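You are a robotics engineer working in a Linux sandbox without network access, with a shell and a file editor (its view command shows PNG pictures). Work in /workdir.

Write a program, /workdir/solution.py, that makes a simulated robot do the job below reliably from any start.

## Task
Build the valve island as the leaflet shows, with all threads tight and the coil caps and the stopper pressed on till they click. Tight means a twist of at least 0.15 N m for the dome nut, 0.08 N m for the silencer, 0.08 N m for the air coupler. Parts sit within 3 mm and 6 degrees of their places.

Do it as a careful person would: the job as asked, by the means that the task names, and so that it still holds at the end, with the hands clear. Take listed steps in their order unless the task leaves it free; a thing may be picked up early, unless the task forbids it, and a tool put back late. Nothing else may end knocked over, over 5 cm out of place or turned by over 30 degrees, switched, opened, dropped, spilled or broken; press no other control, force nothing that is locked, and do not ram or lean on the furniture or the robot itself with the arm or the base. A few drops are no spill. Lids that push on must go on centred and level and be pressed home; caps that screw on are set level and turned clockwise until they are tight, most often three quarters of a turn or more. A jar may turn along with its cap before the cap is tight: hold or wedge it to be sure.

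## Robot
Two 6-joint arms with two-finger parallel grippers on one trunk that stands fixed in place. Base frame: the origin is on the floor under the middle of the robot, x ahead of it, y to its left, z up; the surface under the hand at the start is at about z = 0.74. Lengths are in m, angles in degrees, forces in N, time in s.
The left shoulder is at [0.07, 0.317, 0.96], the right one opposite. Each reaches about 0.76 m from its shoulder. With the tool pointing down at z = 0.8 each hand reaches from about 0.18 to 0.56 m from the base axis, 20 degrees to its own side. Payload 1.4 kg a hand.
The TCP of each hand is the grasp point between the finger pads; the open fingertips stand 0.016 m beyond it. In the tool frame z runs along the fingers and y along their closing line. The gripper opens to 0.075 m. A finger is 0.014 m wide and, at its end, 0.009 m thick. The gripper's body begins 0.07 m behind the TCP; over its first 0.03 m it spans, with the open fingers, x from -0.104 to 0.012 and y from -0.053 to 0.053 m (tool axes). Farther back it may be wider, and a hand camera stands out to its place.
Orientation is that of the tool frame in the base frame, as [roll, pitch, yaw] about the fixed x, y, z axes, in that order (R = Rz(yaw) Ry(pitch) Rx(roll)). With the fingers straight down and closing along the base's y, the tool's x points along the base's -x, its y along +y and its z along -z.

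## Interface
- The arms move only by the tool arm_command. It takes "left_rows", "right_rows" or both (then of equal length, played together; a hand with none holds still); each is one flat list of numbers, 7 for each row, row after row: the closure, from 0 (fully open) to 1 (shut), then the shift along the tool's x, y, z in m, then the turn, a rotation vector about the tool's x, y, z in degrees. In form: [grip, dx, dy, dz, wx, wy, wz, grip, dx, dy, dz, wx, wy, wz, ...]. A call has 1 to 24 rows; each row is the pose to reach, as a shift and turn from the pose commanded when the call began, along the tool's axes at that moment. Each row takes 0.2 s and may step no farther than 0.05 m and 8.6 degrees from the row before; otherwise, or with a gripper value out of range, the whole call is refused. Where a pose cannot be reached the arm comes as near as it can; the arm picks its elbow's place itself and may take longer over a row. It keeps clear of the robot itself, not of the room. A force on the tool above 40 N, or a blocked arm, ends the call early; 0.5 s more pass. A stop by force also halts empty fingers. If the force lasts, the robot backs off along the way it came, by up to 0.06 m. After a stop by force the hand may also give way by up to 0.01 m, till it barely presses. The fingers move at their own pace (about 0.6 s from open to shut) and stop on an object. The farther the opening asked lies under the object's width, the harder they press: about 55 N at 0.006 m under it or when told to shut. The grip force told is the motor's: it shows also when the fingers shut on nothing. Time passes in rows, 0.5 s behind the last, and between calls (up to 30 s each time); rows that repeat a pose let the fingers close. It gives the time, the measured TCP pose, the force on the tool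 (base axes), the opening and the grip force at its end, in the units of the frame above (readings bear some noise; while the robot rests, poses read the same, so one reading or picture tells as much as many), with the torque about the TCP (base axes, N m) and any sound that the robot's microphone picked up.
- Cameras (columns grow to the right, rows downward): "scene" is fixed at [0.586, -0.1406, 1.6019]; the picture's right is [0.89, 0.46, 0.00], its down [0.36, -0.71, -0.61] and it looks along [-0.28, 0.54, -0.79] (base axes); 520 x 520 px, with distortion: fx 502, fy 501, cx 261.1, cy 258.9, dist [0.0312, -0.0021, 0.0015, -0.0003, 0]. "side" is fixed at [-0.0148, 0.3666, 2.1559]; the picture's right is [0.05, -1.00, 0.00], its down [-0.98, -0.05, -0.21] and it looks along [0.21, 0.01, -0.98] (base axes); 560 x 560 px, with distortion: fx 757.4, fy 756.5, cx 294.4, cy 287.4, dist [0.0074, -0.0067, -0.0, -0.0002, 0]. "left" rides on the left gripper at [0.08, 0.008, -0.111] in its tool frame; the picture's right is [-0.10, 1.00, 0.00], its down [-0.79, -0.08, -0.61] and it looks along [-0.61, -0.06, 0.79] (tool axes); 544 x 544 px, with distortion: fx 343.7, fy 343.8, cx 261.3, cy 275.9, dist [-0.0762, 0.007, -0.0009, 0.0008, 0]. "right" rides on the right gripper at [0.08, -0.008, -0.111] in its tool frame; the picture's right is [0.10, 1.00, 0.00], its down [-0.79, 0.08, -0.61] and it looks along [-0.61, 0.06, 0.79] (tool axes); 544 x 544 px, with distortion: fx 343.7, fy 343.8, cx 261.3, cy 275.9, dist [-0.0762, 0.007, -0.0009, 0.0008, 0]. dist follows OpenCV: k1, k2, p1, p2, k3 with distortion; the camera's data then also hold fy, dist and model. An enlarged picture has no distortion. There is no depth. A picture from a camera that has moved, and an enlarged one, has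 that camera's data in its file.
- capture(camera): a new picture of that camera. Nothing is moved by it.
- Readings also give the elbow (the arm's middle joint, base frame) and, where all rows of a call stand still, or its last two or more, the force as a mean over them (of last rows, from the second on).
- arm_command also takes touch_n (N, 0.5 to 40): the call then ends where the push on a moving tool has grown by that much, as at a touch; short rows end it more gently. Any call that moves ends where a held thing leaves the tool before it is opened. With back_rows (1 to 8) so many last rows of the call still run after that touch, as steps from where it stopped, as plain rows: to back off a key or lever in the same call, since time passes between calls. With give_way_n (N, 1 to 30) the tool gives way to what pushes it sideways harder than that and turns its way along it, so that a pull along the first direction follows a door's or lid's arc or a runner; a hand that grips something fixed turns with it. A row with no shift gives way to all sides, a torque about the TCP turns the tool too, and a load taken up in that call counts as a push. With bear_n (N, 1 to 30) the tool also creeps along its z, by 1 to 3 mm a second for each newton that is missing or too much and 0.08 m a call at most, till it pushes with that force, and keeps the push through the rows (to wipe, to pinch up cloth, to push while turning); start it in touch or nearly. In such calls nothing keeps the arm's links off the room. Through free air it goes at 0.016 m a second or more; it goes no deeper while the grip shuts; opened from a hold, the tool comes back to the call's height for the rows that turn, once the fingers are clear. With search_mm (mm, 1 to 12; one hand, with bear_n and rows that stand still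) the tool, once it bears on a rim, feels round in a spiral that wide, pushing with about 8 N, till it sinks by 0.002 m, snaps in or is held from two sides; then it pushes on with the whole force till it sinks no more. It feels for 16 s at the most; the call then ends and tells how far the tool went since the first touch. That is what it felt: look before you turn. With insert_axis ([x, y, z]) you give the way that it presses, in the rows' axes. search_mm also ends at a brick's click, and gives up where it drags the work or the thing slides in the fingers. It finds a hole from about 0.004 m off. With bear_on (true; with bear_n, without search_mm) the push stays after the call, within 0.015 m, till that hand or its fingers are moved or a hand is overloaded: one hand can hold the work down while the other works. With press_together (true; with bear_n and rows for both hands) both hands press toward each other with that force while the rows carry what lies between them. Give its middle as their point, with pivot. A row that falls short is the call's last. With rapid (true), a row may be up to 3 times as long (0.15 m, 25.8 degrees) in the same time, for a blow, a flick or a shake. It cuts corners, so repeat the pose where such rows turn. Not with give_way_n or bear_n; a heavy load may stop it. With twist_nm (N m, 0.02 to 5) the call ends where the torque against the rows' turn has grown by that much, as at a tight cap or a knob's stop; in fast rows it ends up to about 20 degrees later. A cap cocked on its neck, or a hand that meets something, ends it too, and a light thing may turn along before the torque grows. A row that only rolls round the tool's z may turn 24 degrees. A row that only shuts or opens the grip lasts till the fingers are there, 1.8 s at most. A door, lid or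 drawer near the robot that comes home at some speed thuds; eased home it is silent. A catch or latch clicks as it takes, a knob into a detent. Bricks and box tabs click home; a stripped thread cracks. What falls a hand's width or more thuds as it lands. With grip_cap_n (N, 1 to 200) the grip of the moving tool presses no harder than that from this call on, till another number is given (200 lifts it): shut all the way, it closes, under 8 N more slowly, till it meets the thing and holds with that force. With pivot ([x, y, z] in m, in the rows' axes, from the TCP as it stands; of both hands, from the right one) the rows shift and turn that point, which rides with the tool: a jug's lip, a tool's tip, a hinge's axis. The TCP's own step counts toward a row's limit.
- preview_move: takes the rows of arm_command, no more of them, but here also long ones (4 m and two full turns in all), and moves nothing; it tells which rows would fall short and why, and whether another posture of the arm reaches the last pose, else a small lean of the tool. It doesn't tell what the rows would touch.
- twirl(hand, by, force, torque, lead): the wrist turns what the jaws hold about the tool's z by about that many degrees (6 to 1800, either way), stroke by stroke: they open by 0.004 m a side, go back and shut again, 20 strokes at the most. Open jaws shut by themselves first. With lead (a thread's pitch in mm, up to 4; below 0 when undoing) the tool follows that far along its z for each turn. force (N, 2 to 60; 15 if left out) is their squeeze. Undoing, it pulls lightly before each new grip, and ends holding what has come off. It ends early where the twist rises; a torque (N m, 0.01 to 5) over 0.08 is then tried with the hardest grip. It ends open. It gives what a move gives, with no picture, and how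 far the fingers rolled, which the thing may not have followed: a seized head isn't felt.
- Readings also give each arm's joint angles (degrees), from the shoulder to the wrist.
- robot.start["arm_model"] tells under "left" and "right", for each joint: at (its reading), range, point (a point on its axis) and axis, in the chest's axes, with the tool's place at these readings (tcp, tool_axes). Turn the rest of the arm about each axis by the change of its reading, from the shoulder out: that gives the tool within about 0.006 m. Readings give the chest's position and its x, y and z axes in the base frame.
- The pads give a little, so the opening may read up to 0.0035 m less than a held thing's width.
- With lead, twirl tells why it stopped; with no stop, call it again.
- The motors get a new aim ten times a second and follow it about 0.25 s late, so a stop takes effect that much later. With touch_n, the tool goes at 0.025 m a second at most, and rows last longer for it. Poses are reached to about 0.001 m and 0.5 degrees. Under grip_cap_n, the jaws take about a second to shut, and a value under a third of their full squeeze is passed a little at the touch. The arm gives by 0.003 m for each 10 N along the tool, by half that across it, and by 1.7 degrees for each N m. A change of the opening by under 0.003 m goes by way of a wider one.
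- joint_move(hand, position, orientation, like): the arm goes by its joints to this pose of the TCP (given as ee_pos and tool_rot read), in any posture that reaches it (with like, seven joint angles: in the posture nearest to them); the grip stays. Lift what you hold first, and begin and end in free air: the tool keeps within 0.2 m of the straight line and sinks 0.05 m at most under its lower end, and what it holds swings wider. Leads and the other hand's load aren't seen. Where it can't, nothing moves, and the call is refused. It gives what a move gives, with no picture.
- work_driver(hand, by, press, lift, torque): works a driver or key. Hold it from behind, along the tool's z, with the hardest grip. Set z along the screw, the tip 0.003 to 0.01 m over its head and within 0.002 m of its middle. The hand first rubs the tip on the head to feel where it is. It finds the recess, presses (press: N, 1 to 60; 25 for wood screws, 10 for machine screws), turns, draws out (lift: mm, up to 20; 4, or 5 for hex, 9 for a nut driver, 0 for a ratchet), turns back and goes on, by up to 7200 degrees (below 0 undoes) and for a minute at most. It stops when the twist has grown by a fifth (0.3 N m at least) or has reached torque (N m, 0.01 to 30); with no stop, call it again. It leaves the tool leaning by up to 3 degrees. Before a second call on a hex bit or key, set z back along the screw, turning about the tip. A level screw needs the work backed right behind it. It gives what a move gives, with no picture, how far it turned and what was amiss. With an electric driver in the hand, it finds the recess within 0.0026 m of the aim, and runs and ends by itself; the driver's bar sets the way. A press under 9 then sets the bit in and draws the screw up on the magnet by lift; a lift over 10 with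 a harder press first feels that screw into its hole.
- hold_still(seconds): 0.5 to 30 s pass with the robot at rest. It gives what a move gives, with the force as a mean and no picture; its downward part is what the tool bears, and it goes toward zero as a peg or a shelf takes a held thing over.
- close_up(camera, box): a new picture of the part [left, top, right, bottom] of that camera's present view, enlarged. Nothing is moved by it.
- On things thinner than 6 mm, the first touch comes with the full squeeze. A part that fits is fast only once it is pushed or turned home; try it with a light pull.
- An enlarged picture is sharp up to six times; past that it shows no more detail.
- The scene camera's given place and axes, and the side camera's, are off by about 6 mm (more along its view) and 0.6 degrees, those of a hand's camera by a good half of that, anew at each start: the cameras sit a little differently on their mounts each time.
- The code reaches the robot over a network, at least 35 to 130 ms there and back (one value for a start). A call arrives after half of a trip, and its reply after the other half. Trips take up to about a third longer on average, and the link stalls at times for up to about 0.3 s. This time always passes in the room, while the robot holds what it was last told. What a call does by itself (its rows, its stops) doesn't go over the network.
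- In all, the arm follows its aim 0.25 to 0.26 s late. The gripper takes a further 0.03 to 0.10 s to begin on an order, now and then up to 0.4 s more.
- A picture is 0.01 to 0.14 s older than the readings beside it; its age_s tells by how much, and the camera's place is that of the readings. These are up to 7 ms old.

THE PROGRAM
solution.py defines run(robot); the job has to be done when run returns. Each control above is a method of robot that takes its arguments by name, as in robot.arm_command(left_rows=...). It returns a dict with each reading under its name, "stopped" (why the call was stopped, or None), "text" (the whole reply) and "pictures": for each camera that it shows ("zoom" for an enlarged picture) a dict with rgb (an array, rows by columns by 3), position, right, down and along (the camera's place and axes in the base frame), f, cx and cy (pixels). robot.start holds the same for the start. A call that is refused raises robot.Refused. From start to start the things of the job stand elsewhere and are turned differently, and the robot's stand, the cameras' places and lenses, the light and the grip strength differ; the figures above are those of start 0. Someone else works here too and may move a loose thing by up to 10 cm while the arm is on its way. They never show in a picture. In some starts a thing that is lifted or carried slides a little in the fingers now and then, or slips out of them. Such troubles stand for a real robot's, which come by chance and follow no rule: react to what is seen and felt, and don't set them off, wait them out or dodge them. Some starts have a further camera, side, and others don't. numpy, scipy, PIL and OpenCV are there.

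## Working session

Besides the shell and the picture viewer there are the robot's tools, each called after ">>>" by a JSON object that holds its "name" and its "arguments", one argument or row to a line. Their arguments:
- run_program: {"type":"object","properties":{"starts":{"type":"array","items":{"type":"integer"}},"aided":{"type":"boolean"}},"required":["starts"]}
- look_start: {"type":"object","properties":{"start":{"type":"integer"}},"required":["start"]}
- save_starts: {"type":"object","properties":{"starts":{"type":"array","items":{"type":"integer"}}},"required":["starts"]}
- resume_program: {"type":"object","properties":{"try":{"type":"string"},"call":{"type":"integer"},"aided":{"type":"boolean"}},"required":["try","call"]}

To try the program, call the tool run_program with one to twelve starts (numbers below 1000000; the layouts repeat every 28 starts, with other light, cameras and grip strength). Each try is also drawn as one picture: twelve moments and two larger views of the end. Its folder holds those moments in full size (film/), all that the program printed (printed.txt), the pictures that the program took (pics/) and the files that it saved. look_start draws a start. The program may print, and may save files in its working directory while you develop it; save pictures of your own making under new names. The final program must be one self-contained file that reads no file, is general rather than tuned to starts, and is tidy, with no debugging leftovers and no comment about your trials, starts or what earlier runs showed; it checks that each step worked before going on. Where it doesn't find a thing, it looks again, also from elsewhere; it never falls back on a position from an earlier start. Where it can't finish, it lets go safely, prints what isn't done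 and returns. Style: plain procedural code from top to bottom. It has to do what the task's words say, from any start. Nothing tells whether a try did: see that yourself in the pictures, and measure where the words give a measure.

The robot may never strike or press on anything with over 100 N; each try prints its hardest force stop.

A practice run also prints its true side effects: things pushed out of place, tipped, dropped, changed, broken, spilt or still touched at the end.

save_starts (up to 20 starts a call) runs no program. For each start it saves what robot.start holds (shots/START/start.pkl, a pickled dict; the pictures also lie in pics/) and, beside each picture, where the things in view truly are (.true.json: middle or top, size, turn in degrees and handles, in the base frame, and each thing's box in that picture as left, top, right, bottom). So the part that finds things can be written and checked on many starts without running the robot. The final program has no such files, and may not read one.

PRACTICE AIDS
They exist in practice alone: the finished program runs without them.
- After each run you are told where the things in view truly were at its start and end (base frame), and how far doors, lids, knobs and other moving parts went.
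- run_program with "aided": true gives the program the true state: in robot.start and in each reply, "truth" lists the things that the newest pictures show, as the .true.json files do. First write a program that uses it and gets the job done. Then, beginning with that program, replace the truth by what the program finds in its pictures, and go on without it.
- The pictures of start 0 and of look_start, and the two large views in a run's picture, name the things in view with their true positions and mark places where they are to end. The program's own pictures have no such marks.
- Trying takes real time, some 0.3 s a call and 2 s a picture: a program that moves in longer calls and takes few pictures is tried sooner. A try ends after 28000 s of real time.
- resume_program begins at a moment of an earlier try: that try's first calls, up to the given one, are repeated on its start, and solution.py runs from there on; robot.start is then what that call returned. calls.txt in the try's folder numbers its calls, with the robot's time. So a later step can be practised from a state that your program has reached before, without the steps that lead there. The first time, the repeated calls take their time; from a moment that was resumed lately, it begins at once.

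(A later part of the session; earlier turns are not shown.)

```bash
cd /workdir; cat src/k_handling.py src/n_job.py
```

```text
# ---------------------------------------------------------------- taking and putting down

LEAST_RATE = 0.05 * DEG / MM


def glide(cell, hand, poses, opening=None, last=4 * MM):
    """Moves the tool through true poses on straight lines, slowing down toward the last one."""
    postures, start = [], tool_pose(cell, hand)
    for end in poses:
        gap = unshift(inverse(start) @ end)
        postures += straight(cell, hand, start, end, paced(norm(gap[:3]) + 0.2 * norm(gap[3:]), 8 * MM, 0.03, last if end is poses[-1] else 0.02))
        start = end
    return drive(cell, hand, [row(q, opening) for q in postures + postures[-1:]])


def run_in(cell, hand, goal, heights):
    """Joint readings at some distances before a pose, on a straight way along which no joint stands still.

    A joint that keeps turning one way keeps its friction, so the error seen at one stop holds for the next.
    """
    J = jacobian(hand, joints_for(cell, hand, goal))
    way = (goal - backed_off(goal, 1.0))[:3, 3]
    rates = np.linalg.solve(J, np.r_[way, 0, 0, 0])
    rates[[0, 2, 5]] = np.array([1, np.sign(rates[2]), -1]) * np.maximum(abs(rates[[0, 2, 5]]) * [0, 1, 0], LEAST_RATE)
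    rates[[1, 3, 4]] = np.linalg.solve(J[:3, [1, 3, 4]], way - J[:3, [0, 2, 5]] @ rates[[0, 2, 5]])
    turning = J[3:] @ rates
    poses = [backed_off(goal, h) for h in heights]
    poses = np.array([pose(shift([0, 0, 0, *-turning * max(h, 0)])[:3, :3] @ T[:3, :3], T[:3, 3]) for h, T in zip(heights, poses)])
    return joints_for(cell, hand, poses, np.sign(rates))


def arrive(cell, hand, goal, height, opening=None, without=()):
    """Travels to the stop at a height before a pose."""
    first, *rest = run_in(cell, hand, goal, height + np.array([16, 8, 3, 0]) * MM)
    travel(cell, hand, first, opening, without, rest)


def close_in(cell, hand, goal, height, free=True):
    """Goes on toward a pose till a height before it, taking up any error on the way."""
    arm = cell.arms[hand]
    now = norm((tool_pose(cell, hand) - goal)[:3, 3])
    k = paced(max(now - height, MM), 6 * MM, 10 * MM, 3 * MM)
    first, *rest = run_in(cell, hand, goal, [now, *now + (height - now) * k])
    taken_up = np.minimum(k * max(1, (now - height) / max(now - 2 * MM, MM)), 1)
    postures = [q + (arm.q - first) * (1 - share) for q, share in zip(rest, taken_up)]
    return drive(cell, hand, [row(q) for q in postures + postures[-1:]], free)


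def bear_down(cell, hand, goal, force):
    """Lowers the tool slowly to a pose, and presses down there."""
    start = tool_pose(cell, hand)
    postures = straight(cell, hand, start, goal, paced(norm((goal - start)[:3, 3]), 3 * MM, 4 * MM, 3 * MM))
    push = np.r_[-force * UP, 0, 0, 0]
    return drive(cell, hand, [row(q) for q in postures] + [row(postures[-1], push=push * k) for k in (0.5, 1, 1)], free=False)


def work_fingers(cell, hand, opening, force=None):
    """Opens or shuts the fingers where they are; shut, they press with the force."""
    options = {} if force is None else {"grip_cap_n": float(force)}
    rows = [float(np.clip(1 - opening / FULL_OPENING, 0, 1)), 0, 0, 0, 0, 0, 0]
    cell.arms[hand].opening = opening
    for attempt in range(2):
        reply = cell.robot.arm_command(**{hand + "_rows": rows}, **options)
        take_readings(cell, reply)
        if not reply["stopped"]:
            return
        lose_aim(cell, hand)


def others_than(cell, thing):
    return [other for other in cell.things if other is not thing]


def measure_part(cell, view, thing):
    """Finds the followed part in a view."""
    least = 0.25 if thing.kind == "coupler" else 0.4
    fit = measure(cell, view, MODELS[thing.kind], lambda x: part_pose(cell, x), others_than(cell, thing), least)
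    thing.pose = part_pose(cell)
    return fit


def view_part(cell, hand, thing, margin):
    """An enlarged picture of the followed part."""
    thing.pose = part_pose(cell)
    return shoot(cell, hand, middle_of(thing), MODELS[thing.kind].radius + margin)


def held_pose(cell):
    return cell.part_start @ shift(cell.x[PART])


def loosen_grip(cell, doubt):
    """Admits that the held part may have slid between the pads."""
    frame = tool_pose(cell, cell.holder) @ pose(p=0.5 * TIP * UP)
    loosen_part(cell, frame, doubt * np.array([1, 0.1, 1, 10, 50, 10]))


def find_in_hand(cell, view, thing):
    """Measures the held part, allowing for ever larger slides if it isn't where it was."""
    for doubt in (0, 1.5 * MM, 5 * MM):
        loosen_grip(cell, doubt)
        if measure_part(cell, view, thing):
            cell.arms[cell.holder].load = apply(held_pose(cell), body_balls(thing.kind)[:, :3])
            return
    raise RuntimeError(f"the {thing.kind} is not in the fingers as it was")


def follow(cell, thing):
    """Has the filter follow a loose part from its last known place."""
    spin = min(3 * MM / MODELS[thing.kind].radius, 0.3) if MODELS[thing.kind].symmetry != ROUND or thing.pose[2, 2] < 0.9 else 0.01
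    level = abs(apply(thing.pose, MODELS[thing.kind].corners)[:, 2].min() - TABLE) < 1.5 * MM and not crowded(thing, cell.things)
    set_part(cell, thing.pose, [4 * MM, 4 * MM, 0.3 * MM, 0.005, 0.005, spin] if level else [4 * MM, 4 * MM, 2.5 * MM, 0.07, 0.07, spin])


def note_grip(cell, hand, place):
    """Tells the filter that the fingers have drawn the part to their middle and, if its width says so, squared it."""
    reframe_part(cell, hand)
    askew = np.arccos(min(abs(held_pose(cell)[1, :3] @ place.axis), 1))
    frame = pose(tool_pose(cell, hand)[:3, :3], apply(part_pose(cell), place.point))
    loosen_part(cell, frame, [0.7 * MM + 5 * MM * askew, 3 * MM, 0.4 * MM + 5 * MM * askew, 4 * DEG + askew / 2, DEG + askew / 4, 10 * DEG + askew / 2])
    doubt = 0.6 * DEG + askew * (0.4 if cell.arms[hand].width > place.width + MM else 0.05)

    def misfit(x):
        held = cell.part_start @ shift(x[PART])
        return np.array([apply(held, place.point)[1], held[0, :3] @ place.axis, held[2, :3] @ place.axis])
    learn(cell, misfit, np.diag(np.array([0.3 * MM, doubt, doubt]) ** -2.0))


def depth_of(thing, tool):
    """How far under a part's top the fingertips stand at a tool pose."""
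    return apply(thing.pose, MODELS[thing.kind].corners)[:, 2].max() - apply(tool, TIP * UP)[2]


def best_opening(cell, thing, tool, width):
    """The opening that leaves the fingers most room between a part and all that is round it."""
    openings, columns = np.minimum(width + np.arange(6, 25, 3) * MM, FULL_OPENING), obstacles(cell, [thing])
    gaps = np.array([min(clearance(columns, tool[None], balls)[0], above_table(tool[None], balls)[0] + 7 * MM)
                     for balls in map(hand_balls, openings)])
    return openings[(np.exp((width - openings) / (6 * MM)) + np.exp(-gaps / (3 * MM))).argmin()]


def hover_over(cell, plan):
    """Brings the open fingers over a part and measures it; tells whether the planned grasp still suits it."""
    hand, thing, grasp = plan.hand, plan.thing, plan.grasp
    for attempt in range(3):
        goal = thing.pose @ grasp.tool
        arrive(cell, hand, goal, max(HOVER, depth_of(thing, goal) + 12 * MM), best_opening(cell, thing, goal, grasp.opening))
        follow(cell, thing)
        if not measure_part(cell, view_part(cell, hand, thing, 0.018), thing):
            cell.things = others_than(cell, thing)
            take_stock(cell, shoot(cell, hand))
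            return False
        gap = unshift(inverse(goal) @ thing.pose @ grasp.tool)
        cost = pose_costs(cell, hand, (thing.pose @ grasp.tool)[None], grasp.opening + 6 * MM, obstacles(cell, [thing]))
        if cost == np.inf and norm(gap[:3]) > 2 * MM:
            return False
        if norm(gap[:3]) < 7 * MM and norm(gap[3:]) < 6 * DEG:
            return True
    return False


def reach_grip(cell, hand, goal, place, slack=3.5 * MM):
    """Lowers the open fingers round a part and corrects where they end; for a flat part they come down on its support."""
    beyond = 0 if place.floor else -3 * MM
    close_in(cell, hand, goal, beyond, bool(place.floor))
    for attempt in range(5):
        miss = (tool_pose(cell, hand) - goal)[:3, 3]
        if norm(miss @ goal[:3, :3] * [1, 0.7, 1]) < (2.5 + 0.3 * attempt) * MM or not place.floor:
            break
        if attempt < 4 and cell.arms[hand].force[2] < 4:
            glide(cell, hand, [goal], last=2 * MM)
    if miss[2] > slack:
        raise RuntimeError("the fingers are held up on their way down")


def shut_on(cell, hand, thing, place, widest=0.0):
    """Grips a part, and checks its width."""
    work_fingers(cell, hand, 0, place.force)
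    if not place.width - 2.8 * MM < cell.arms[hand].width < max(place.width, widest) + 4.5 * MM:
        raise RuntimeError(f"the fingers missed the {thing.kind}")


def take(cell, plan):
    """Grips a part, a nut above its flange, and lifts it; gives False where it turns out to lie otherwise than planned."""
    hand, thing, grasp = plan.hand, plan.thing, plan.grasp
    thing.pose, cell.handled = plan.start, thing
    cell.tried.append(plan.start @ grasp.tool)
    if not hover_over(cell, plan):
        return False
    close_in(cell, hand, thing.pose @ grasp.tool, 12 * MM)
    measure_part(cell, view_part(cell, hand, thing, 0.01), thing)
    reach_grip(cell, hand, thing.pose @ grasp.tool, grasp.site, 9 * MM)
    opening = cell.arms[hand].opening
    shut_on(cell, hand, thing, grasp.site, grasp.opening)
    if thing.kind == "nut" and cell.arms[hand].width > grasp.site.width + 1.3 * MM and thing.pose[2, 2] > 0.9:
        higher = moved(tool_pose(cell, hand), 2.5 * MM * UP)
        work_fingers(cell, hand, opening)
        glide(cell, hand, [higher], last=2 * MM)
        shut_on(cell, hand, thing, grasp.site, grasp.opening)
    note_grip(cell, hand, grasp.site)
    glide(cell, hand, [backed_off(tool_pose(cell, hand), HOVER)], last=0.015)
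    find_in_hand(cell, view_part(cell, hand, thing, 0.008), thing)
    cell.tried.pop()
    return True


def let_go(cell, hand, thing):
    """Opens the fingers a little and draws them up, clear of the part; the robot may have eased its aim meanwhile."""
    arm, tool = cell.arms[hand], tool_pose(cell, hand)
    reframe_part(cell, None)
    thing.pose, arm.load = part_pose(cell), np.zeros((0, 3))
    work_fingers(cell, hand, best_opening(cell, thing, tool, arm.width) * 0.7 + arm.width * 0.3)
    arm.lag_doubt[:3, :3] += 0.15 * AIM_LOST[:3, :3]
    glide(cell, hand, [backed_off(tool, max(depth_of(thing, tool) + 12 * MM, 25 * MM))], last=0.015)


def put_aside(cell, thing, seat=None):
    """Sets the held part down on a free spot, upright if its grip allows, and handy for a seat if one is given."""
    hand, columns = cell.holder, obstacles(cell, [thing])
    spots = free_spots(cell, columns)
    onward = np.zeros(12 * len(spots)) if seat is None else onward_costs(cell, seat, spots, columns)
    release = plan_release(cell, hand, thing, inverse(held_pose(cell)), cell.arms[hand].width, spots, onward, columns)
    if release.cost == np.inf:
        release.pose = release.rest = moved(thing.pose, UP * (TABLE - apply(thing.pose, MODELS[thing.kind].corners)[:, 2].min() + 5 * MM))
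    for attempt in range(2):
        arrive(cell, hand, release.pose @ inverse(held_pose(cell)), 20 * MM, without=[thing])
        before = held_pose(cell)
        loosen_grip(cell, 0.3 * MM)
        find_in_hand(cell, view_part(cell, hand, thing, 0.008), thing)
        if norm(unshift(inverse(before) @ held_pose(cell))[3:]) < 5 * DEG:
            break
    close_in(cell, hand, release.pose @ inverse(held_pose(cell)), -2 * MM, False)
    let_go(cell, hand, thing)
    thing.pose = moved(release.rest, (thing.pose - release.pose)[:3, 3] * [1, 1, 0])


# ---------------------------------------------------------------- the leaflet

def step(kind, places, height, entry, rest=0, lead=0.0):
    """Parts of one kind: their poses on the manifold, and how far above them they meet their pins or holes, and their threads.

    Half hidden by the fingers, a part looks farther from the camera than it is, by lead.
    """
    return [Record(kind=kind, pose=pose(p=np.array([x, y, height]) * MM), entry=entry * MM, rest=rest * MM, lead=lead * MM) for x, y in places]


STEPS = [step("gasket", [(x, -12) for x in STATIONS], PLATE, 12),
         step("valve", [(x, -12) for x in STATIONS], PLATE + 3, 9.5, lead=0.4),
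         step("bar", [(0, -12)], 57, 15),
         step("nut", STUDS, 65, 7.1, 5.9, lead=0.4),
         step("coil", [(x, 25) for x in STATIONS], 39, 35, lead=1.7),
         step("cap", [(x, 25) for x in STATIONS], 65, 10, lead=1.1),
         step("silencer", VENTS, PLATE - 6, 7, 3, lead=1.0),
         step("coupler", [AIR_IN], PLATE - 6, 7.6, 3, lead=0.5),
         step("stopper", [FITTING], 26.5, 13, lead=1.3)]
SEATS = list(itertools.chain(*STEPS))
PATIENCE = 800


def occupant(cell, seat):
    """The part that is on a seat, if any."""
    return next((t for t in cell.things if t.kind == seat.kind and t.seat is not None and norm((t.seat - seat.pose)[:2, 3]) < 5 * MM), None)


def is_done(cell, seat):
    return occupant(cell, seat) is not None and occupant(cell, seat).fast


def loose_parts(cell, kind):
    return [t for t in cell.things if t.kind == kind and t.seat is None]


def adopt(cell, seat):
    """A part that is taken for loose but stands square on a seat becomes that seat's, yet to be checked."""
    driven = seat.kind in THREADED + PRESSED
    for thing in loose_parts(cell, seat.kind):
        own = inverse(manifold_pose(cell)) @ thing.pose
        offset, yaw = (own - seat.pose)[:3, 3], np.arctan2(own[1, 0], own[0, 0])
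        if norm(offset[:2]) < 3 * MM and own[2, 2] > 0.99 and offset[2] < (seat.entry + MM if driven else 2 * MM):
            if driven or np.cos(yaw * MODELS[seat.kind].symmetry) > 0.98:
                thing.seat = pose(turn(2, yaw if driven else np.round(yaw / np.pi) * np.pi), seat.pose[:3, 3] + UP * np.clip(offset[2], 0, seat.rest))
                return thing
    return None


def free_hands(cell):
    """Lets go of a part on its seat, draws the hands up, and sets a loose part down."""
    if cell.holder is not None and cell.arms[cell.holder].width < 3 * MM:
        cell.arms[cell.holder].load, cell.holder = np.zeros((0, 3)), None
    if cell.holder is not None and cell.handled.seat is not None:
        let_go(cell, cell.holder, cell.handled)
    for hand, arm in cell.arms.items():
        if arm.opening == 0 and hand != cell.holder:
            work_fingers(cell, hand, min(arm.width + 10 * MM, FULL_OPENING))
        if tool_pose(cell, hand)[2, 3] < TABLE + 0.1:
            glide(cell, hand, [backed_off(tool_pose(cell, hand), HOVER)], last=0.015)
    if cell.P[MANIFOLD, MANIFOLD][0, 0] > (10 * MM) ** 2:
        regain_manifold(cell)
    if cell.holder is not None:
        put_aside(cell, cell.handled)


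def recover(cell):
    """After a mishap: frees the hands, forgets where the parts near it were, and looks anew."""
    free_hands(cell)
    if cell.handled is not None:
        place = middle_of(cell.handled)
        cell.things = [t for t in cell.things if t.seat is not None or t.kind not in WANTED or norm(middle_of(t) - place) > 0.08]
    loosen_manifold(cell, 2 * MM)
    survey(cell)


def recheck(cell):
    """Looks again at the gaskets and coils that nothing holds down yet, for a mishap may have pulled one off."""
    for seat in SEATS:
        stack = [t for t in cell.things if t.seat is not None and norm((t.seat - seat.pose)[:2, 3]) < MM]
        if seat.kind in ("gasket", "coil") and is_done(cell, seat) and len(stack) == 1:
            check_seat(cell, None, stack[0], seat)


def fetch(cell, seat):
    """Takes a loose part a step toward a seat; gives it once it has entered there, still held."""
    if not loose_parts(cell, seat.kind):
        search(cell, survey(cell), lambda: loose_parts(cell, seat.kind), 20)
    if not loose_parts(cell, seat.kind):
        raise RuntimeError(f"no {seat.kind} is to be found")
    plan = plan_move(cell, loose_parts(cell, seat.kind), seat)
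    if plan is None:
        raise RuntimeError(f"no grasp is open on a {seat.kind}")
    if not take(cell, plan):
        return None
    if plan.seat is None:
        return put_aside(cell, plan.thing, seat)
    enter(cell, plan, seat)
    return plan.thing


def work_on(cell, seat):
    """Does the next thing that a seat needs: finds a part, moves it nearer, or fits and fastens it."""
    cell.sounds = ""
    thing = occupant(cell, seat) or adopt(cell, seat) or fetch(cell, seat)
    if thing is None:
        return
    cell.handled, hand = thing, cell.holder
    if thing.kind in THREADED:
        if hand is not None:
            start_thread(cell, hand, thing)
        hand = screw_in(cell, hand, thing, seat)
    elif hand is not None:
        press_home(cell, hand, over_seat(cell, thing.seat, 0), (8, 12) if thing.kind in PRESSED else (3,))
        let_go(cell, hand, thing)
    elif thing.kind in PRESSED:
        hand = push_top(cell, thing)
        thing.presses += 1
    thing.fast = thing.kind not in PRESSED or clicked(cell) or thing.presses > 1
    check_seat(cell, hand, thing, seat)


def finish_seat(cell, seat):
    """Works on a seat, and on any earlier one that has come undone, till it is done or too many tries have failed."""
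    upset, mishaps, began = False, 0, cell.clock
    cell.tried = []
    for attempt in range(24):
        try:
            if upset:
                recover(cell)
                if mishaps % 4 == 2:
                    recheck(cell)
            upset = False
            work_on(cell, next(seat for seat in SEATS if not is_done(cell, seat)))
        except (RuntimeError, cell.robot.Refused) as mishap:
            print(f"{seat.kind}: {mishap}")
            upset, mishaps = True, mishaps + 1
        if is_done(cell, seat):
            return
        if mishaps > 12 or cell.clock - began > PATIENCE:
            break
    raise RuntimeError(f"the {seat.kind} could not be fitted")


def withdraw(cell):
    """Frees the hands and folds the arms away, as far as that goes."""
    for attempt in range(3):
        try:
            free_hands(cell)
            for hand in SIDE:
                park(cell, hand)
            return
        except (RuntimeError, cell.robot.Refused) as mishap:
            print(f"withdrawing: {mishap}")
            cell.P[MANIFOLD, MANIFOLD] = np.diag([5 * MM, 5 * MM, 2 * DEG]) ** 2


def run(robot):
    cell = new_cell(robot)
    try:
        get_bearings(cell)
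        take_inventory(cell)
        for seat in SEATS:
            finish_seat(cell, seat)
    except (RuntimeError, robot.Refused) as mishap:
        print(f"Giving up: {mishap}")
    withdraw(cell)
    missing = [seat.kind for seat in SEATS if not is_done(cell, seat)]
    print("Not done: " + ", ".join(missing) if missing else "The valve island is built.")
```

View /workdir/dev/top.png

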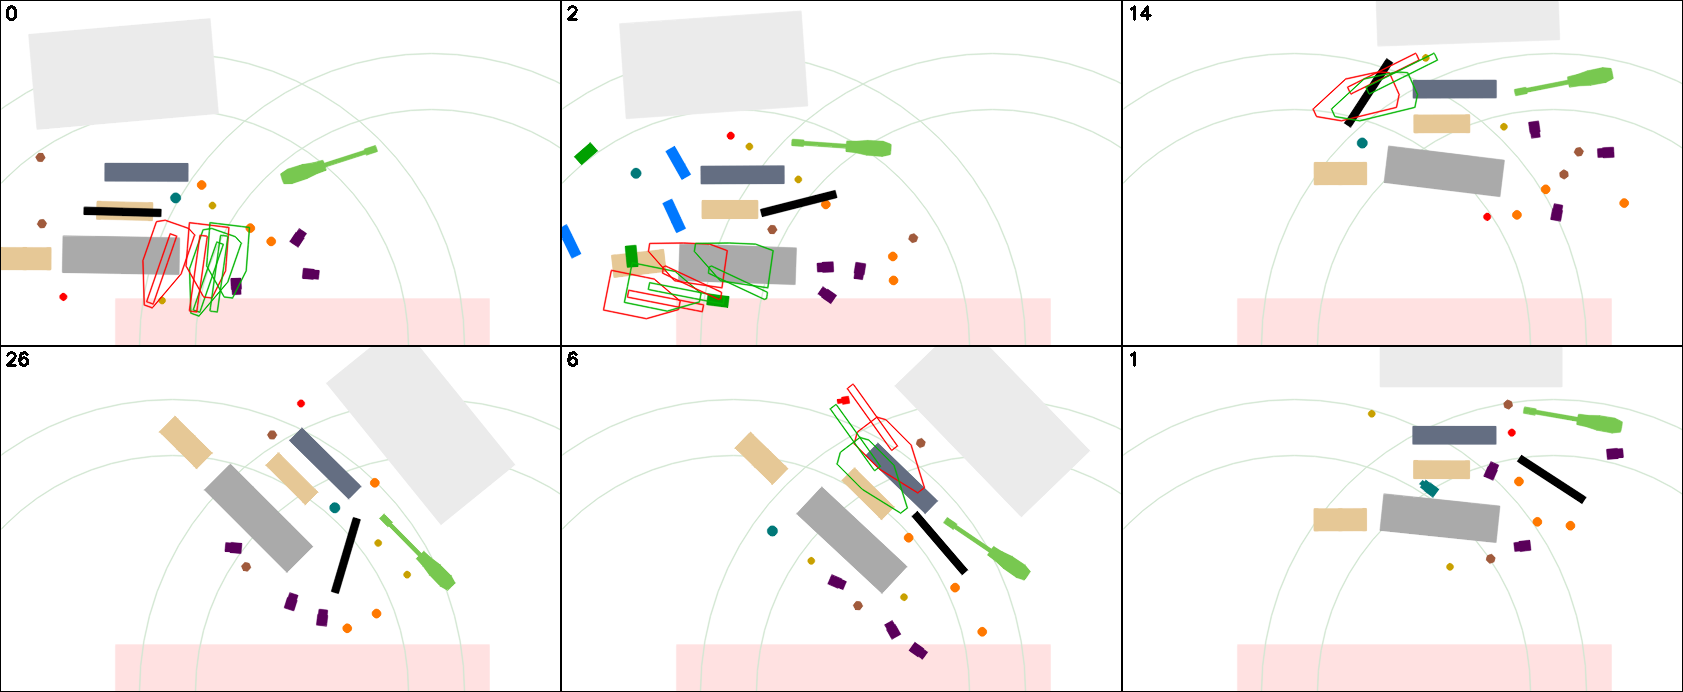

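```bash
cd /workdir; cat src/i_routes.py
```

```text
# ---------------------------------------------------------------- keeping clear of things

FIXED_COLUMNS = np.array([[0.0415, 0, 1, 0, 0.1265, 0.434, 0, 0.868, 0.795], [-0.04, 0, 1, 0, 0, 0, 0.05, 2.5, 0]])
FOLDED = np.array([0, -5, 102, 72, 0, 0]) * DEG
PARKED = 95 * DEG


def hand_balls(opening):
    """Balls (x, y, z, radius) in the tool frame that hold the fingers, the gripper's body, the camera and the wrist."""
    balls = []
    for z in (16, 12.5, 9, 5, 1, -3, -8, -13, -19, -26, -34, -44, -58):
        heel, thick = np.interp(z, [-44, 16], [-95, -7]), np.interp(z, [-44, -2, 16], [21, 9, 5])
        balls += [(x, side * (opening / 2 / MM + y), z, 0.05 * (16 - z))
                  for x in np.linspace(heel, 7, 4) for y in (0.2 * thick, thick) for side in (-1, 1)]
    balls += [(x, y, -76, 12) for x in np.linspace(-98, 6, 6) for y in np.linspace(-47, 47, 6)]
    balls += [(x, y, -130, 21) for x in (72, 88) for y in (-10, 10)] + [(x, 0, -150, 16) for x in (20, 45)]
    balls += [(-44, 0, z, 52) for z in (-125, -170, -215)]
    return np.array(balls) * MM


def arm_balls(hand, q):
    """Middles and radii of coarse balls that hold a whole arm."""
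    T, _, (base, lift, elbow, wrist, _, _) = linkage(hand, q)
    k = np.linspace(0, 1, 7)[:, None]
    hand_points = apply(T, np.array([[-44, 0, -170], [-44, 0, -120], [-44, 25, -70], [-44, -25, -70], [-15, 25, -20], [-15, -25, -20], [70, 0, -135]]) * MM)
    return (np.vstack([base - 0.06 * UP, lift + (elbow - lift) * k, elbow + (wrist - elbow) * k, hand_points]),
            np.r_[np.full(15, 0.055), 0.06, 0.06, 0.065, 0.065, 0.04, 0.04, 0.035])


def obstacles(cell, without=()):
    return np.vstack([FIXED_COLUMNS] + [columns_of(t) for t in cell.things if all(t is not other for other in without)])


def clearance(columns, poses, balls):
    """The narrowest gap between the balls and the columns at each tool pose; gaps over 3 cm are not told apart."""
    gaps = np.full(len(poses), 0.03)
    for first in range(0, len(poses), 64):
        some = poses[first:first + 64]
        points = (balls[:, :3] @ some[:, :3, :3].transpose(0, 2, 1) + some[:, None, :3, 3]).astype(np.float32)
        low = points[..., 2] - balls[:, 3]
        x, y = points[..., 0], points[..., 1]
        for column in columns:
            reach = norm(column[4:6]) + column[6] + 0.03 + balls[:, 3]
            i, j = np.nonzero((low < column[7] + 0.03) & (abs(x - column[0]) < reach) & (abs(y - column[1]) < reach))
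            if len(i):
                np.minimum.at(gaps, first + i, gap_to(column[None], points[i, j]) - balls[j, 3])
    return gaps


def above_table(poses, balls):
    return (poses[:, 2, :3] @ balls[:, :3].T - balls[:, 3]).min(1) + poses[:, 2, 3] - TABLE


def room_in_joints(q):
    """How far postures are from the nearest joint limit."""
    return np.minimum(q - LOWEST, HIGHEST - q).min(-1)


def gap_to_itself(hand, postures):
    """How much more room the hand has, at each posture, from the platform, the shoulder and the upper arm than the robot insists on."""
    balls = hand_balls(0.04)
    balls = balls[balls[:, 0] < 0.06]
    gaps = np.ones(len(postures))
    for k, q in enumerate(postures):
        T, _, (base, lift, elbow, *_) = linkage(hand, q)
        if min(T[0, 3], T[0, 3] - 0.2 * T[0, 2]) < 0.33:
            points, own = apply(T, balls[:, :3]), np.vstack([np.linspace(base - 0.1 * UP, base, 4), np.linspace(lift, elbow, 8)])
            to_arm = (norm(points[:, None] - own) - np.repeat([0.085, 0.073], [4, 8])).min(1)
            gaps[k] = (np.minimum(gap_to(FIXED_COLUMNS, points) - 2 * MM, to_arm) - balls[:, 3]).min()
    return gaps


def gaps_along(cell, hand, postures, columns):
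    """The narrowest gap of the hand, its load and the forearm at each of some postures."""
    arm = cell.arms[hand]
    balls = np.vstack([hand_balls(max(arm.width, arm.opening)), np.c_[arm.load, np.zeros(len(arm.load))]])
    poses = np.array([tool_pose(cell, hand, q=q) for q in postures])
    gaps = np.minimum(clearance(columns, poses, balls), above_table(poses, balls))
    forearms = np.array([arm_balls(hand, q)[0][8:15] for q in postures])
    gaps = np.minimum(gaps, gap_to(columns[columns[:, 7] > 0.85], forearms).min(1) - 0.055)
    return np.minimum(gaps, 3 * gap_to_itself(hand, postures))


def raised(cell, hand, q, height):
    """The posture with the tool lifted to a height, and drawn in as far as that needs."""
    T = tool_pose(cell, hand, q=q)
    inward = (shoulder(hand) - T[:3, 3]) * [1, 1, 0]
    trials = joints_for(cell, hand, np.array([moved(T, UP * max(height - T[2, 3], 0) + inward * k) for k in np.arange(0, 0.4, 0.02)]))
    good = np.flatnonzero((room_in_joints(trials) > 0) & (trials[:, 2] > STRETCHED + 5 * DEG))
    return trials[good[0]] if len(good) else q


def route(cell, hand, goal, without=()):
    """Joint readings, row by row, on a short way to a posture that keeps clear of things."""
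    arm, columns = cell.arms[hand], obstacles(cell, without)
    wanted = 0.022 if arm.calibrated else 0.03
    ends = gaps_along(cell, hand, [arm.q, goal], columns) - 3 * MM
    lifts = [[raised(cell, hand, q, height) for q in (arm.q, goal)] for height in (0.83, 0.87, 0.92, 0.98)]
    folded = [FOLDED + q * [1, 0, 0, 0, 0, 1] for q in (arm.q, goal)]
    choices = [[], *lifts[:3], [lifts[1][0], (folded[0] + folded[1]) / 2, lifts[1][1]], lifts[3],
               [lifts[2][0], *folded, lifts[2][1]], [lifts[3][0], *folded, lifts[3][1]]]
    best, widest = None, -np.inf
    for stops in choices:
        stops = [arm.q, *stops, goal]
        rows = [q for a, b in zip(stops, stops[1:]) if norm(b - a) > 0.1 * DEG for q in swing(hand, a, b)] or [goal]
        fine = np.array([a + (b - a) * k for a, b in zip([arm.q] + rows, rows) for k in (0.5, 1)])
        places = np.array([forward(hand, q)[:3, 3] for q in [arm.q, *fine]])
        leeway = np.minimum(ends[0] + 0.3 * norm((places[1:] - places[0])[:, :2]), ends[1] + 0.3 * norm((places[1:] - places[-1])[:, :2]))
        margin = (gaps_along(cell, hand, fine, columns) - np.minimum(leeway, wanted)).min()
        if margin > widest:
            best, widest = rows, margin
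        if margin >= -1e-6:
            break
    return best


def park(cell, hand):
    """Folds an arm away to its own side."""
    goal = FOLDED + [SIDE[hand] * PARKED, 0, 0, 0, 0, 0]
    if abs(cell.arms[hand].q - goal).max() > 8 * DEG:
        drive(cell, hand, [row(q) for q in route(cell, hand, goal)])


def travel(cell, hand, goal, opening=None, without=(), ending=()):
    """Takes an arm to a posture and on through some more, after moving the other arm out of the way.

    Before it stretches out, the arm stops once, so that its aim is known well enough not to overreach.
    """
    park(cell, "left" if hand == "right" else "right")
    postures = route(cell, hand, goal, without)
    stop = max((k for k, q in enumerate(postures) if q[2] > STRETCHED + 5 * DEG), default=0)
    if stop and goal[2] < STRETCHED - 5 * DEG:
        drive(cell, hand, [row(q, opening) for q in postures[:stop + 1] + [postures[stop]]])
        postures = postures[stop + 1:]
    *postures, before, last = [cell.arms[hand].q, *postures]
    postures = [*postures, before, *[before + (last - before) * k for k in (0.55, 0.85, 1)], *ending][1:]
    drive(cell, hand, [row(q, opening) for q in postures + postures[-1:]])
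    if norm(cell.arms[hand].force) > FREE_AIR_FORCE:
        raise trouble(cell.arms[hand], f"the {hand} hand does not come to rest in free air")


def viewpoints(cell, hand, target, distances, count, random):
    """Safe postures from which a hand's camera sees a point above its fingers, each with the direction of the view."""
    arm = cell.arms[hand]
    heading = np.arctan2(*(target - shoulder(hand))[1::-1])
    to_tool = inverse(camera_in_tool(cell, hand))
    poses = []
    for _ in range(count):
        R = turn(2, heading + random.uniform(-1.9, 1.9)) @ turn(1, random.uniform(-0.6, 0.5)) @ turn(0, random.uniform(-0.4, 0.4)) @ FINGERS_DOWN
        ray = np.array([random.uniform(-0.15, 0.15), random.uniform(-0.36, -0.2), 1])
        sight = apply(inverse(to_tool), ray / norm(ray) * random.uniform(*distances))
        poses.append(pose(R, target - R @ sight))
    poses = np.array(poses)
    q = joints_for(cell, hand, poses)
    rays = target - (poses @ inverse(to_tool))[:, :3, 3]
    rays /= norm(rays)[:, None]
    balls = hand_balls(FULL_OPENING) + [0, 0, 0, 0 if arm.calibrated else 0.03]
    good = (room_in_joints(q) > 8 * DEG) & (rays[:, 2] < -0.62) & (above_table(poses, balls) > 0.04)
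    good[good] = clearance(obstacles(cell), poses[good], balls) > 0.025
    good &= (q[:, 1] > -15 * DEG) & (q[:, 0] * SIDE[hand] > -70 * DEG) & (q[:, 2] > STRETCHED - 5 * DEG)
    good[good] = gap_to_itself(hand, q[good]) > 0.01
    return q[good], rays[good]


# ---------------------------------------------------------------- getting to know the place

def calibrate(cell, hand):
    """Looks at the manifold from several postures and at the fingertips, till the arm's errors are known."""
    arm, random = cell.arms[hand], np.random.default_rng(1)
    visited, found = [], 0
    for attempt in range(9):
        target = apply(manifold_pose(cell), np.array([0, 0, PLATE * MM]))
        q, rays = viewpoints(cell, hand, target, (0.2, 0.32) if found else (0.3, 0.36), 1500, random)
        if not len(q):
            continue
        if found:
            novelty = np.min([norm((q - other) * [1.5, 1, 1, 1, 1, 0.5]) for other in visited], 0)
            goal = q[(novelty - 0.15 * norm(q - arm.q)).argmax()]
        else:
            goal = q[(rays[:, 2] + 0.2 * norm(q[:, 4:]) + 0.3 * attempt * random.random(len(q))).argmin()]
        travel(cell, hand, goal, 0.075 if attempt % 2 else 0.06)
        visited.append(goal)
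        if attempt < 3:
            measure_fingers(cell, hand)
        found += measure_manifold(cell, shoot(cell, hand)) is not None
        arm.calibrated = found >= 3
        if found == 6:
            return True
    return arm.calibrated


def spot_manifold(cell):
    """Seeks the manifold with the scene camera, then with the hands' cameras; gives the scene's view and its pose in that."""
    for attempt, y in enumerate((0.1, -0.15, 0.35) * 2):
        cell.bench = pose(turn(2, -np.pi / 2), [0.55, y, TABLE])
        if attempt < 3:
            view = scene = scene_view(cell, table_places(pose(p=TABLE * UP), (0.12, 0.9), (-0.75, 0.9)))
        else:
            view = look_at(cell, np.array([0.42, y, TABLE]), (0.42, 0.5))
        work = view and find_manifold(view, cell.work, np.array([0.4, 0.1, TABLE]), 0.42, (3 if view.hand else 0.5) * DEG)
        if work:
            set_manifold(cell, work.pose, (25 if view.hand else 7) * MM)
            cell.things, seen = [work], inverse(scene.pose) @ work.pose
            refresh(cell)
            return scene, None if view.hand else seen
    raise RuntimeError("the manifold is not to be found")


def get_bearings(cell):
    """Finds the manifold and the leaflet, and calibrates both arms and the scene camera."""
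    for hand in SIDE:
        park(cell, hand)
    view, seen = spot_manifold(cell)

    def place_bench():
        work = cell.things[0]
        if seen is not None:
            view.pose = cell.lenses["scene"].pose = work.pose @ inverse(seen)
        cell.bench = bench_of(work.pose)
        view.table = bench_colour(cell, view)
        cell.things = [work, find_leaflet(view, [work])]

    place_bench()
    for hand in sorted(SIDE, key=lambda hand: SIDE[hand] * cell.bench[1, 3]):
        calibrate(cell, hand)
    if not working_hands(cell):
        raise RuntimeError("neither hand's camera finds the manifold")
    learn(cell, lambda x, now=cell.x[MANIFOLD].copy(): x[MANIFOLD] - now, np.eye(3) / (0.05 * MM) ** 2)
    place_bench()


def shortfall(cell, kind):
    """How many things of a kind are yet to be found."""
    return WANTED.get(kind, 1) - sum(thing.kind == kind for thing in cell.things)


def take_stock(cell, view):
    """Drops the loose things that a view should show and does not, or that were in doubt, and adds those that it shows anew.

    A clear find is added even to a full count while one of its kind is out of sight, for that one may have been moved.
    """
    unseen = []
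    for thing in [t for t in cell.things if t.seat is None and t.kind != "leaflet"]:
        rating = rate(view, thing, others_than(cell, thing), 4 * MM)[0] if in_front(view, thing) else None
        if rating is None or rating.seen <= 0.55:
            unseen.append(thing.kind)
        elif thing.edges < 0.48 or not convincing(rating, thing.edges) if thing.kind in WANTED else rating.fit < 0.45:
            cell.things = others_than(cell, thing)
    for thing in discover(view, cell.things, cell.bench):
        if shortfall(cell, thing.kind) > 0 or thing.kind in unseen and thing.edges > 0.6 and thing.rating.seen > 0.8:
            cell.things.append(thing)


def survey(cell):
    """Folds both arms away and finds the loose things anew with the scene camera; gives its view."""
    for hand in SIDE:
        park(cell, hand)
    view = scene_view(cell, table_places(cell.bench, (-0.62, 0.62), (-0.2, 0.42)))
    take_stock(cell, view)
    return view


def in_plain_view(cell, view, places):
    """Whether a view would show a small part at each of some places on the table."""
    pixels = pixels_of(view, places + 8 * MM * UP)
    covered = sample((paint_things(view, cell.things) | view.hidden).astype(np.float32), pixels[None])[0] > 0
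    near = norm(places - view.pose[:3, 3]) < view.f[0] / 850
    return in_sight(view, pixels, 20) & ~covered & near & ((places - view.pose[:3, 3]) @ view.pose[:3, 2] > 0)


def look_at(cell, target, distances):
    """Takes a hand to where its camera looks steeply down on a point, and gives its picture, or None."""
    for hand in [cell.holder] if cell.holder else sorted(working_hands(cell) or SIDE, key=lambda hand: norm(target - shoulder(hand))):
        q, rays = viewpoints(cell, hand, target, distances, 600, cell.random)
        if len(q):
            best = (rays[:, 2] + 0.1 * norm(q - cell.arms[hand].q) + 0.15 * cell.random.random(len(q))).argmin()
            travel(cell, hand, q[best], None if cell.holder else FULL_OPENING)
            return shoot(cell, hand)
    return None


def regain_manifold(cell):
    """Seeks the manifold round the place where it was lost, with the hands' cameras and the scene's in turn."""
    last = manifold_pose(cell)
    for attempt in range(6):
        if attempt % 3 == 2:
            view = scene_view(cell, table_places(last, (-0.26, 0.26), (-0.18, 0.18)))
        else:
            view = look_at(cell, last[:3, 3], (0.3, 0.4))
        work = view and find_manifold(view, cell.work, last[:3, 3], 0.14, 0.5 * DEG)
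        if work:
            set_manifold(cell, work.pose, 6 * MM)
            refresh(cell)
            if not view.hand or measure_manifold(cell, view):
                return
    loosen_manifold(cell, 12 * MM)
    raise RuntimeError("the manifold is not to be found")


def hints(cell, view):
    """Places where a view shows the colours of missing things that it could not make out, and those of doubtful things."""
    codes = colour_codes(cv2.blur(view.rgb, (3, 3)), view.table)
    stuffs = {stuff for kind in itertools.chain(*SEARCH_ORDER) if shortfall(cell, kind) > 0 for stuff in MODELS[kind].sign}
    places = [on_level(view, pixel, TABLE + 0.01)[0] for stuff in sorted(stuffs) for pixel in blobs(view, codes, stuff, cell.things, cell.bench)]
    doubted = [t for t in cell.things if t.kind in WANTED and t.seat is None and t.edges < 0.55]
    return places + [middle_of(thing) for thing in filter(None, doubted + [cell.handled])]


def search(cell, view, enough, looks):
    """Looks over the table with the hands' cameras, first where a scene view is blind or in doubt, till enough() holds."""
    places = table_places(cell.bench, (-0.54, 0.54), (-0.14, 0.32))
    x, y, _ = apply(inverse(cell.bench), places).T
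    need = np.exp(-np.maximum(abs(x) - 0.36, 0) / 0.08 - np.maximum(abs(y - 0.08) - 0.15, 0) / 0.06)
    need *= np.where(in_plain_view(cell, view, places) | (gap_to(obstacles(cell)[1:], places) < 0), 1, 4)
    need += np.max([np.zeros(len(places))] + [14 * np.exp(-norm((places - hint)[:, :2]) / 0.04) for hint in hints(cell, view)], 0)
    near = norm(places[:, None] - places) < 0.09
    for attempt in range(looks):
        if enough():
            return
        k = (near @ need).argmax()
        view = look_at(cell, places[k], (0.22, 0.3))
        need[near[k]] *= 0.4
        if view is not None:
            take_stock(cell, view)
            need[in_plain_view(cell, view, places)] *= 0.25


def take_inventory(cell):
    """Finds all things; the table is sure to reach as far as they are spread."""
    search(cell, survey(cell), lambda: all(shortfall(cell, kind) <= 0 for kind in itertools.chain(*SEARCH_ORDER)), 8)
    corners = [apply(t.pose, MODELS[t.kind].corners)[:, :2] for t in cell.things if t.kind not in ("leaflet", "driver")]
    cell.ground = ConvexHull(np.vstack(corners)).equations


def new_cell(robot):
    start = robot.start
    lenses = {name: view_of(start["pictures"][name]) for name in ("scene", "left", "right")}
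    for lens in lenses.values():
        lens.tables = []
    size = PART.stop
    cell = Record(robot=robot, arms={hand: new_arm(hand, start) for hand in SIDE}, lenses=lenses, clock=0.0, sounds="",
                  things=[], work=MODELS["manifold"], tried=[], handled=None, random=np.random.default_rng(0),
                  x=np.zeros(size), P=np.zeros((size, size)), manifold_start=np.eye(4), part_start=np.eye(4), holder=None)
    for where in ARM_STATE.values():
        cell.x[where], cell.P[where, where] = ARM_USUAL, np.diag(ARM_DOUBT) ** 2
    return cell
```

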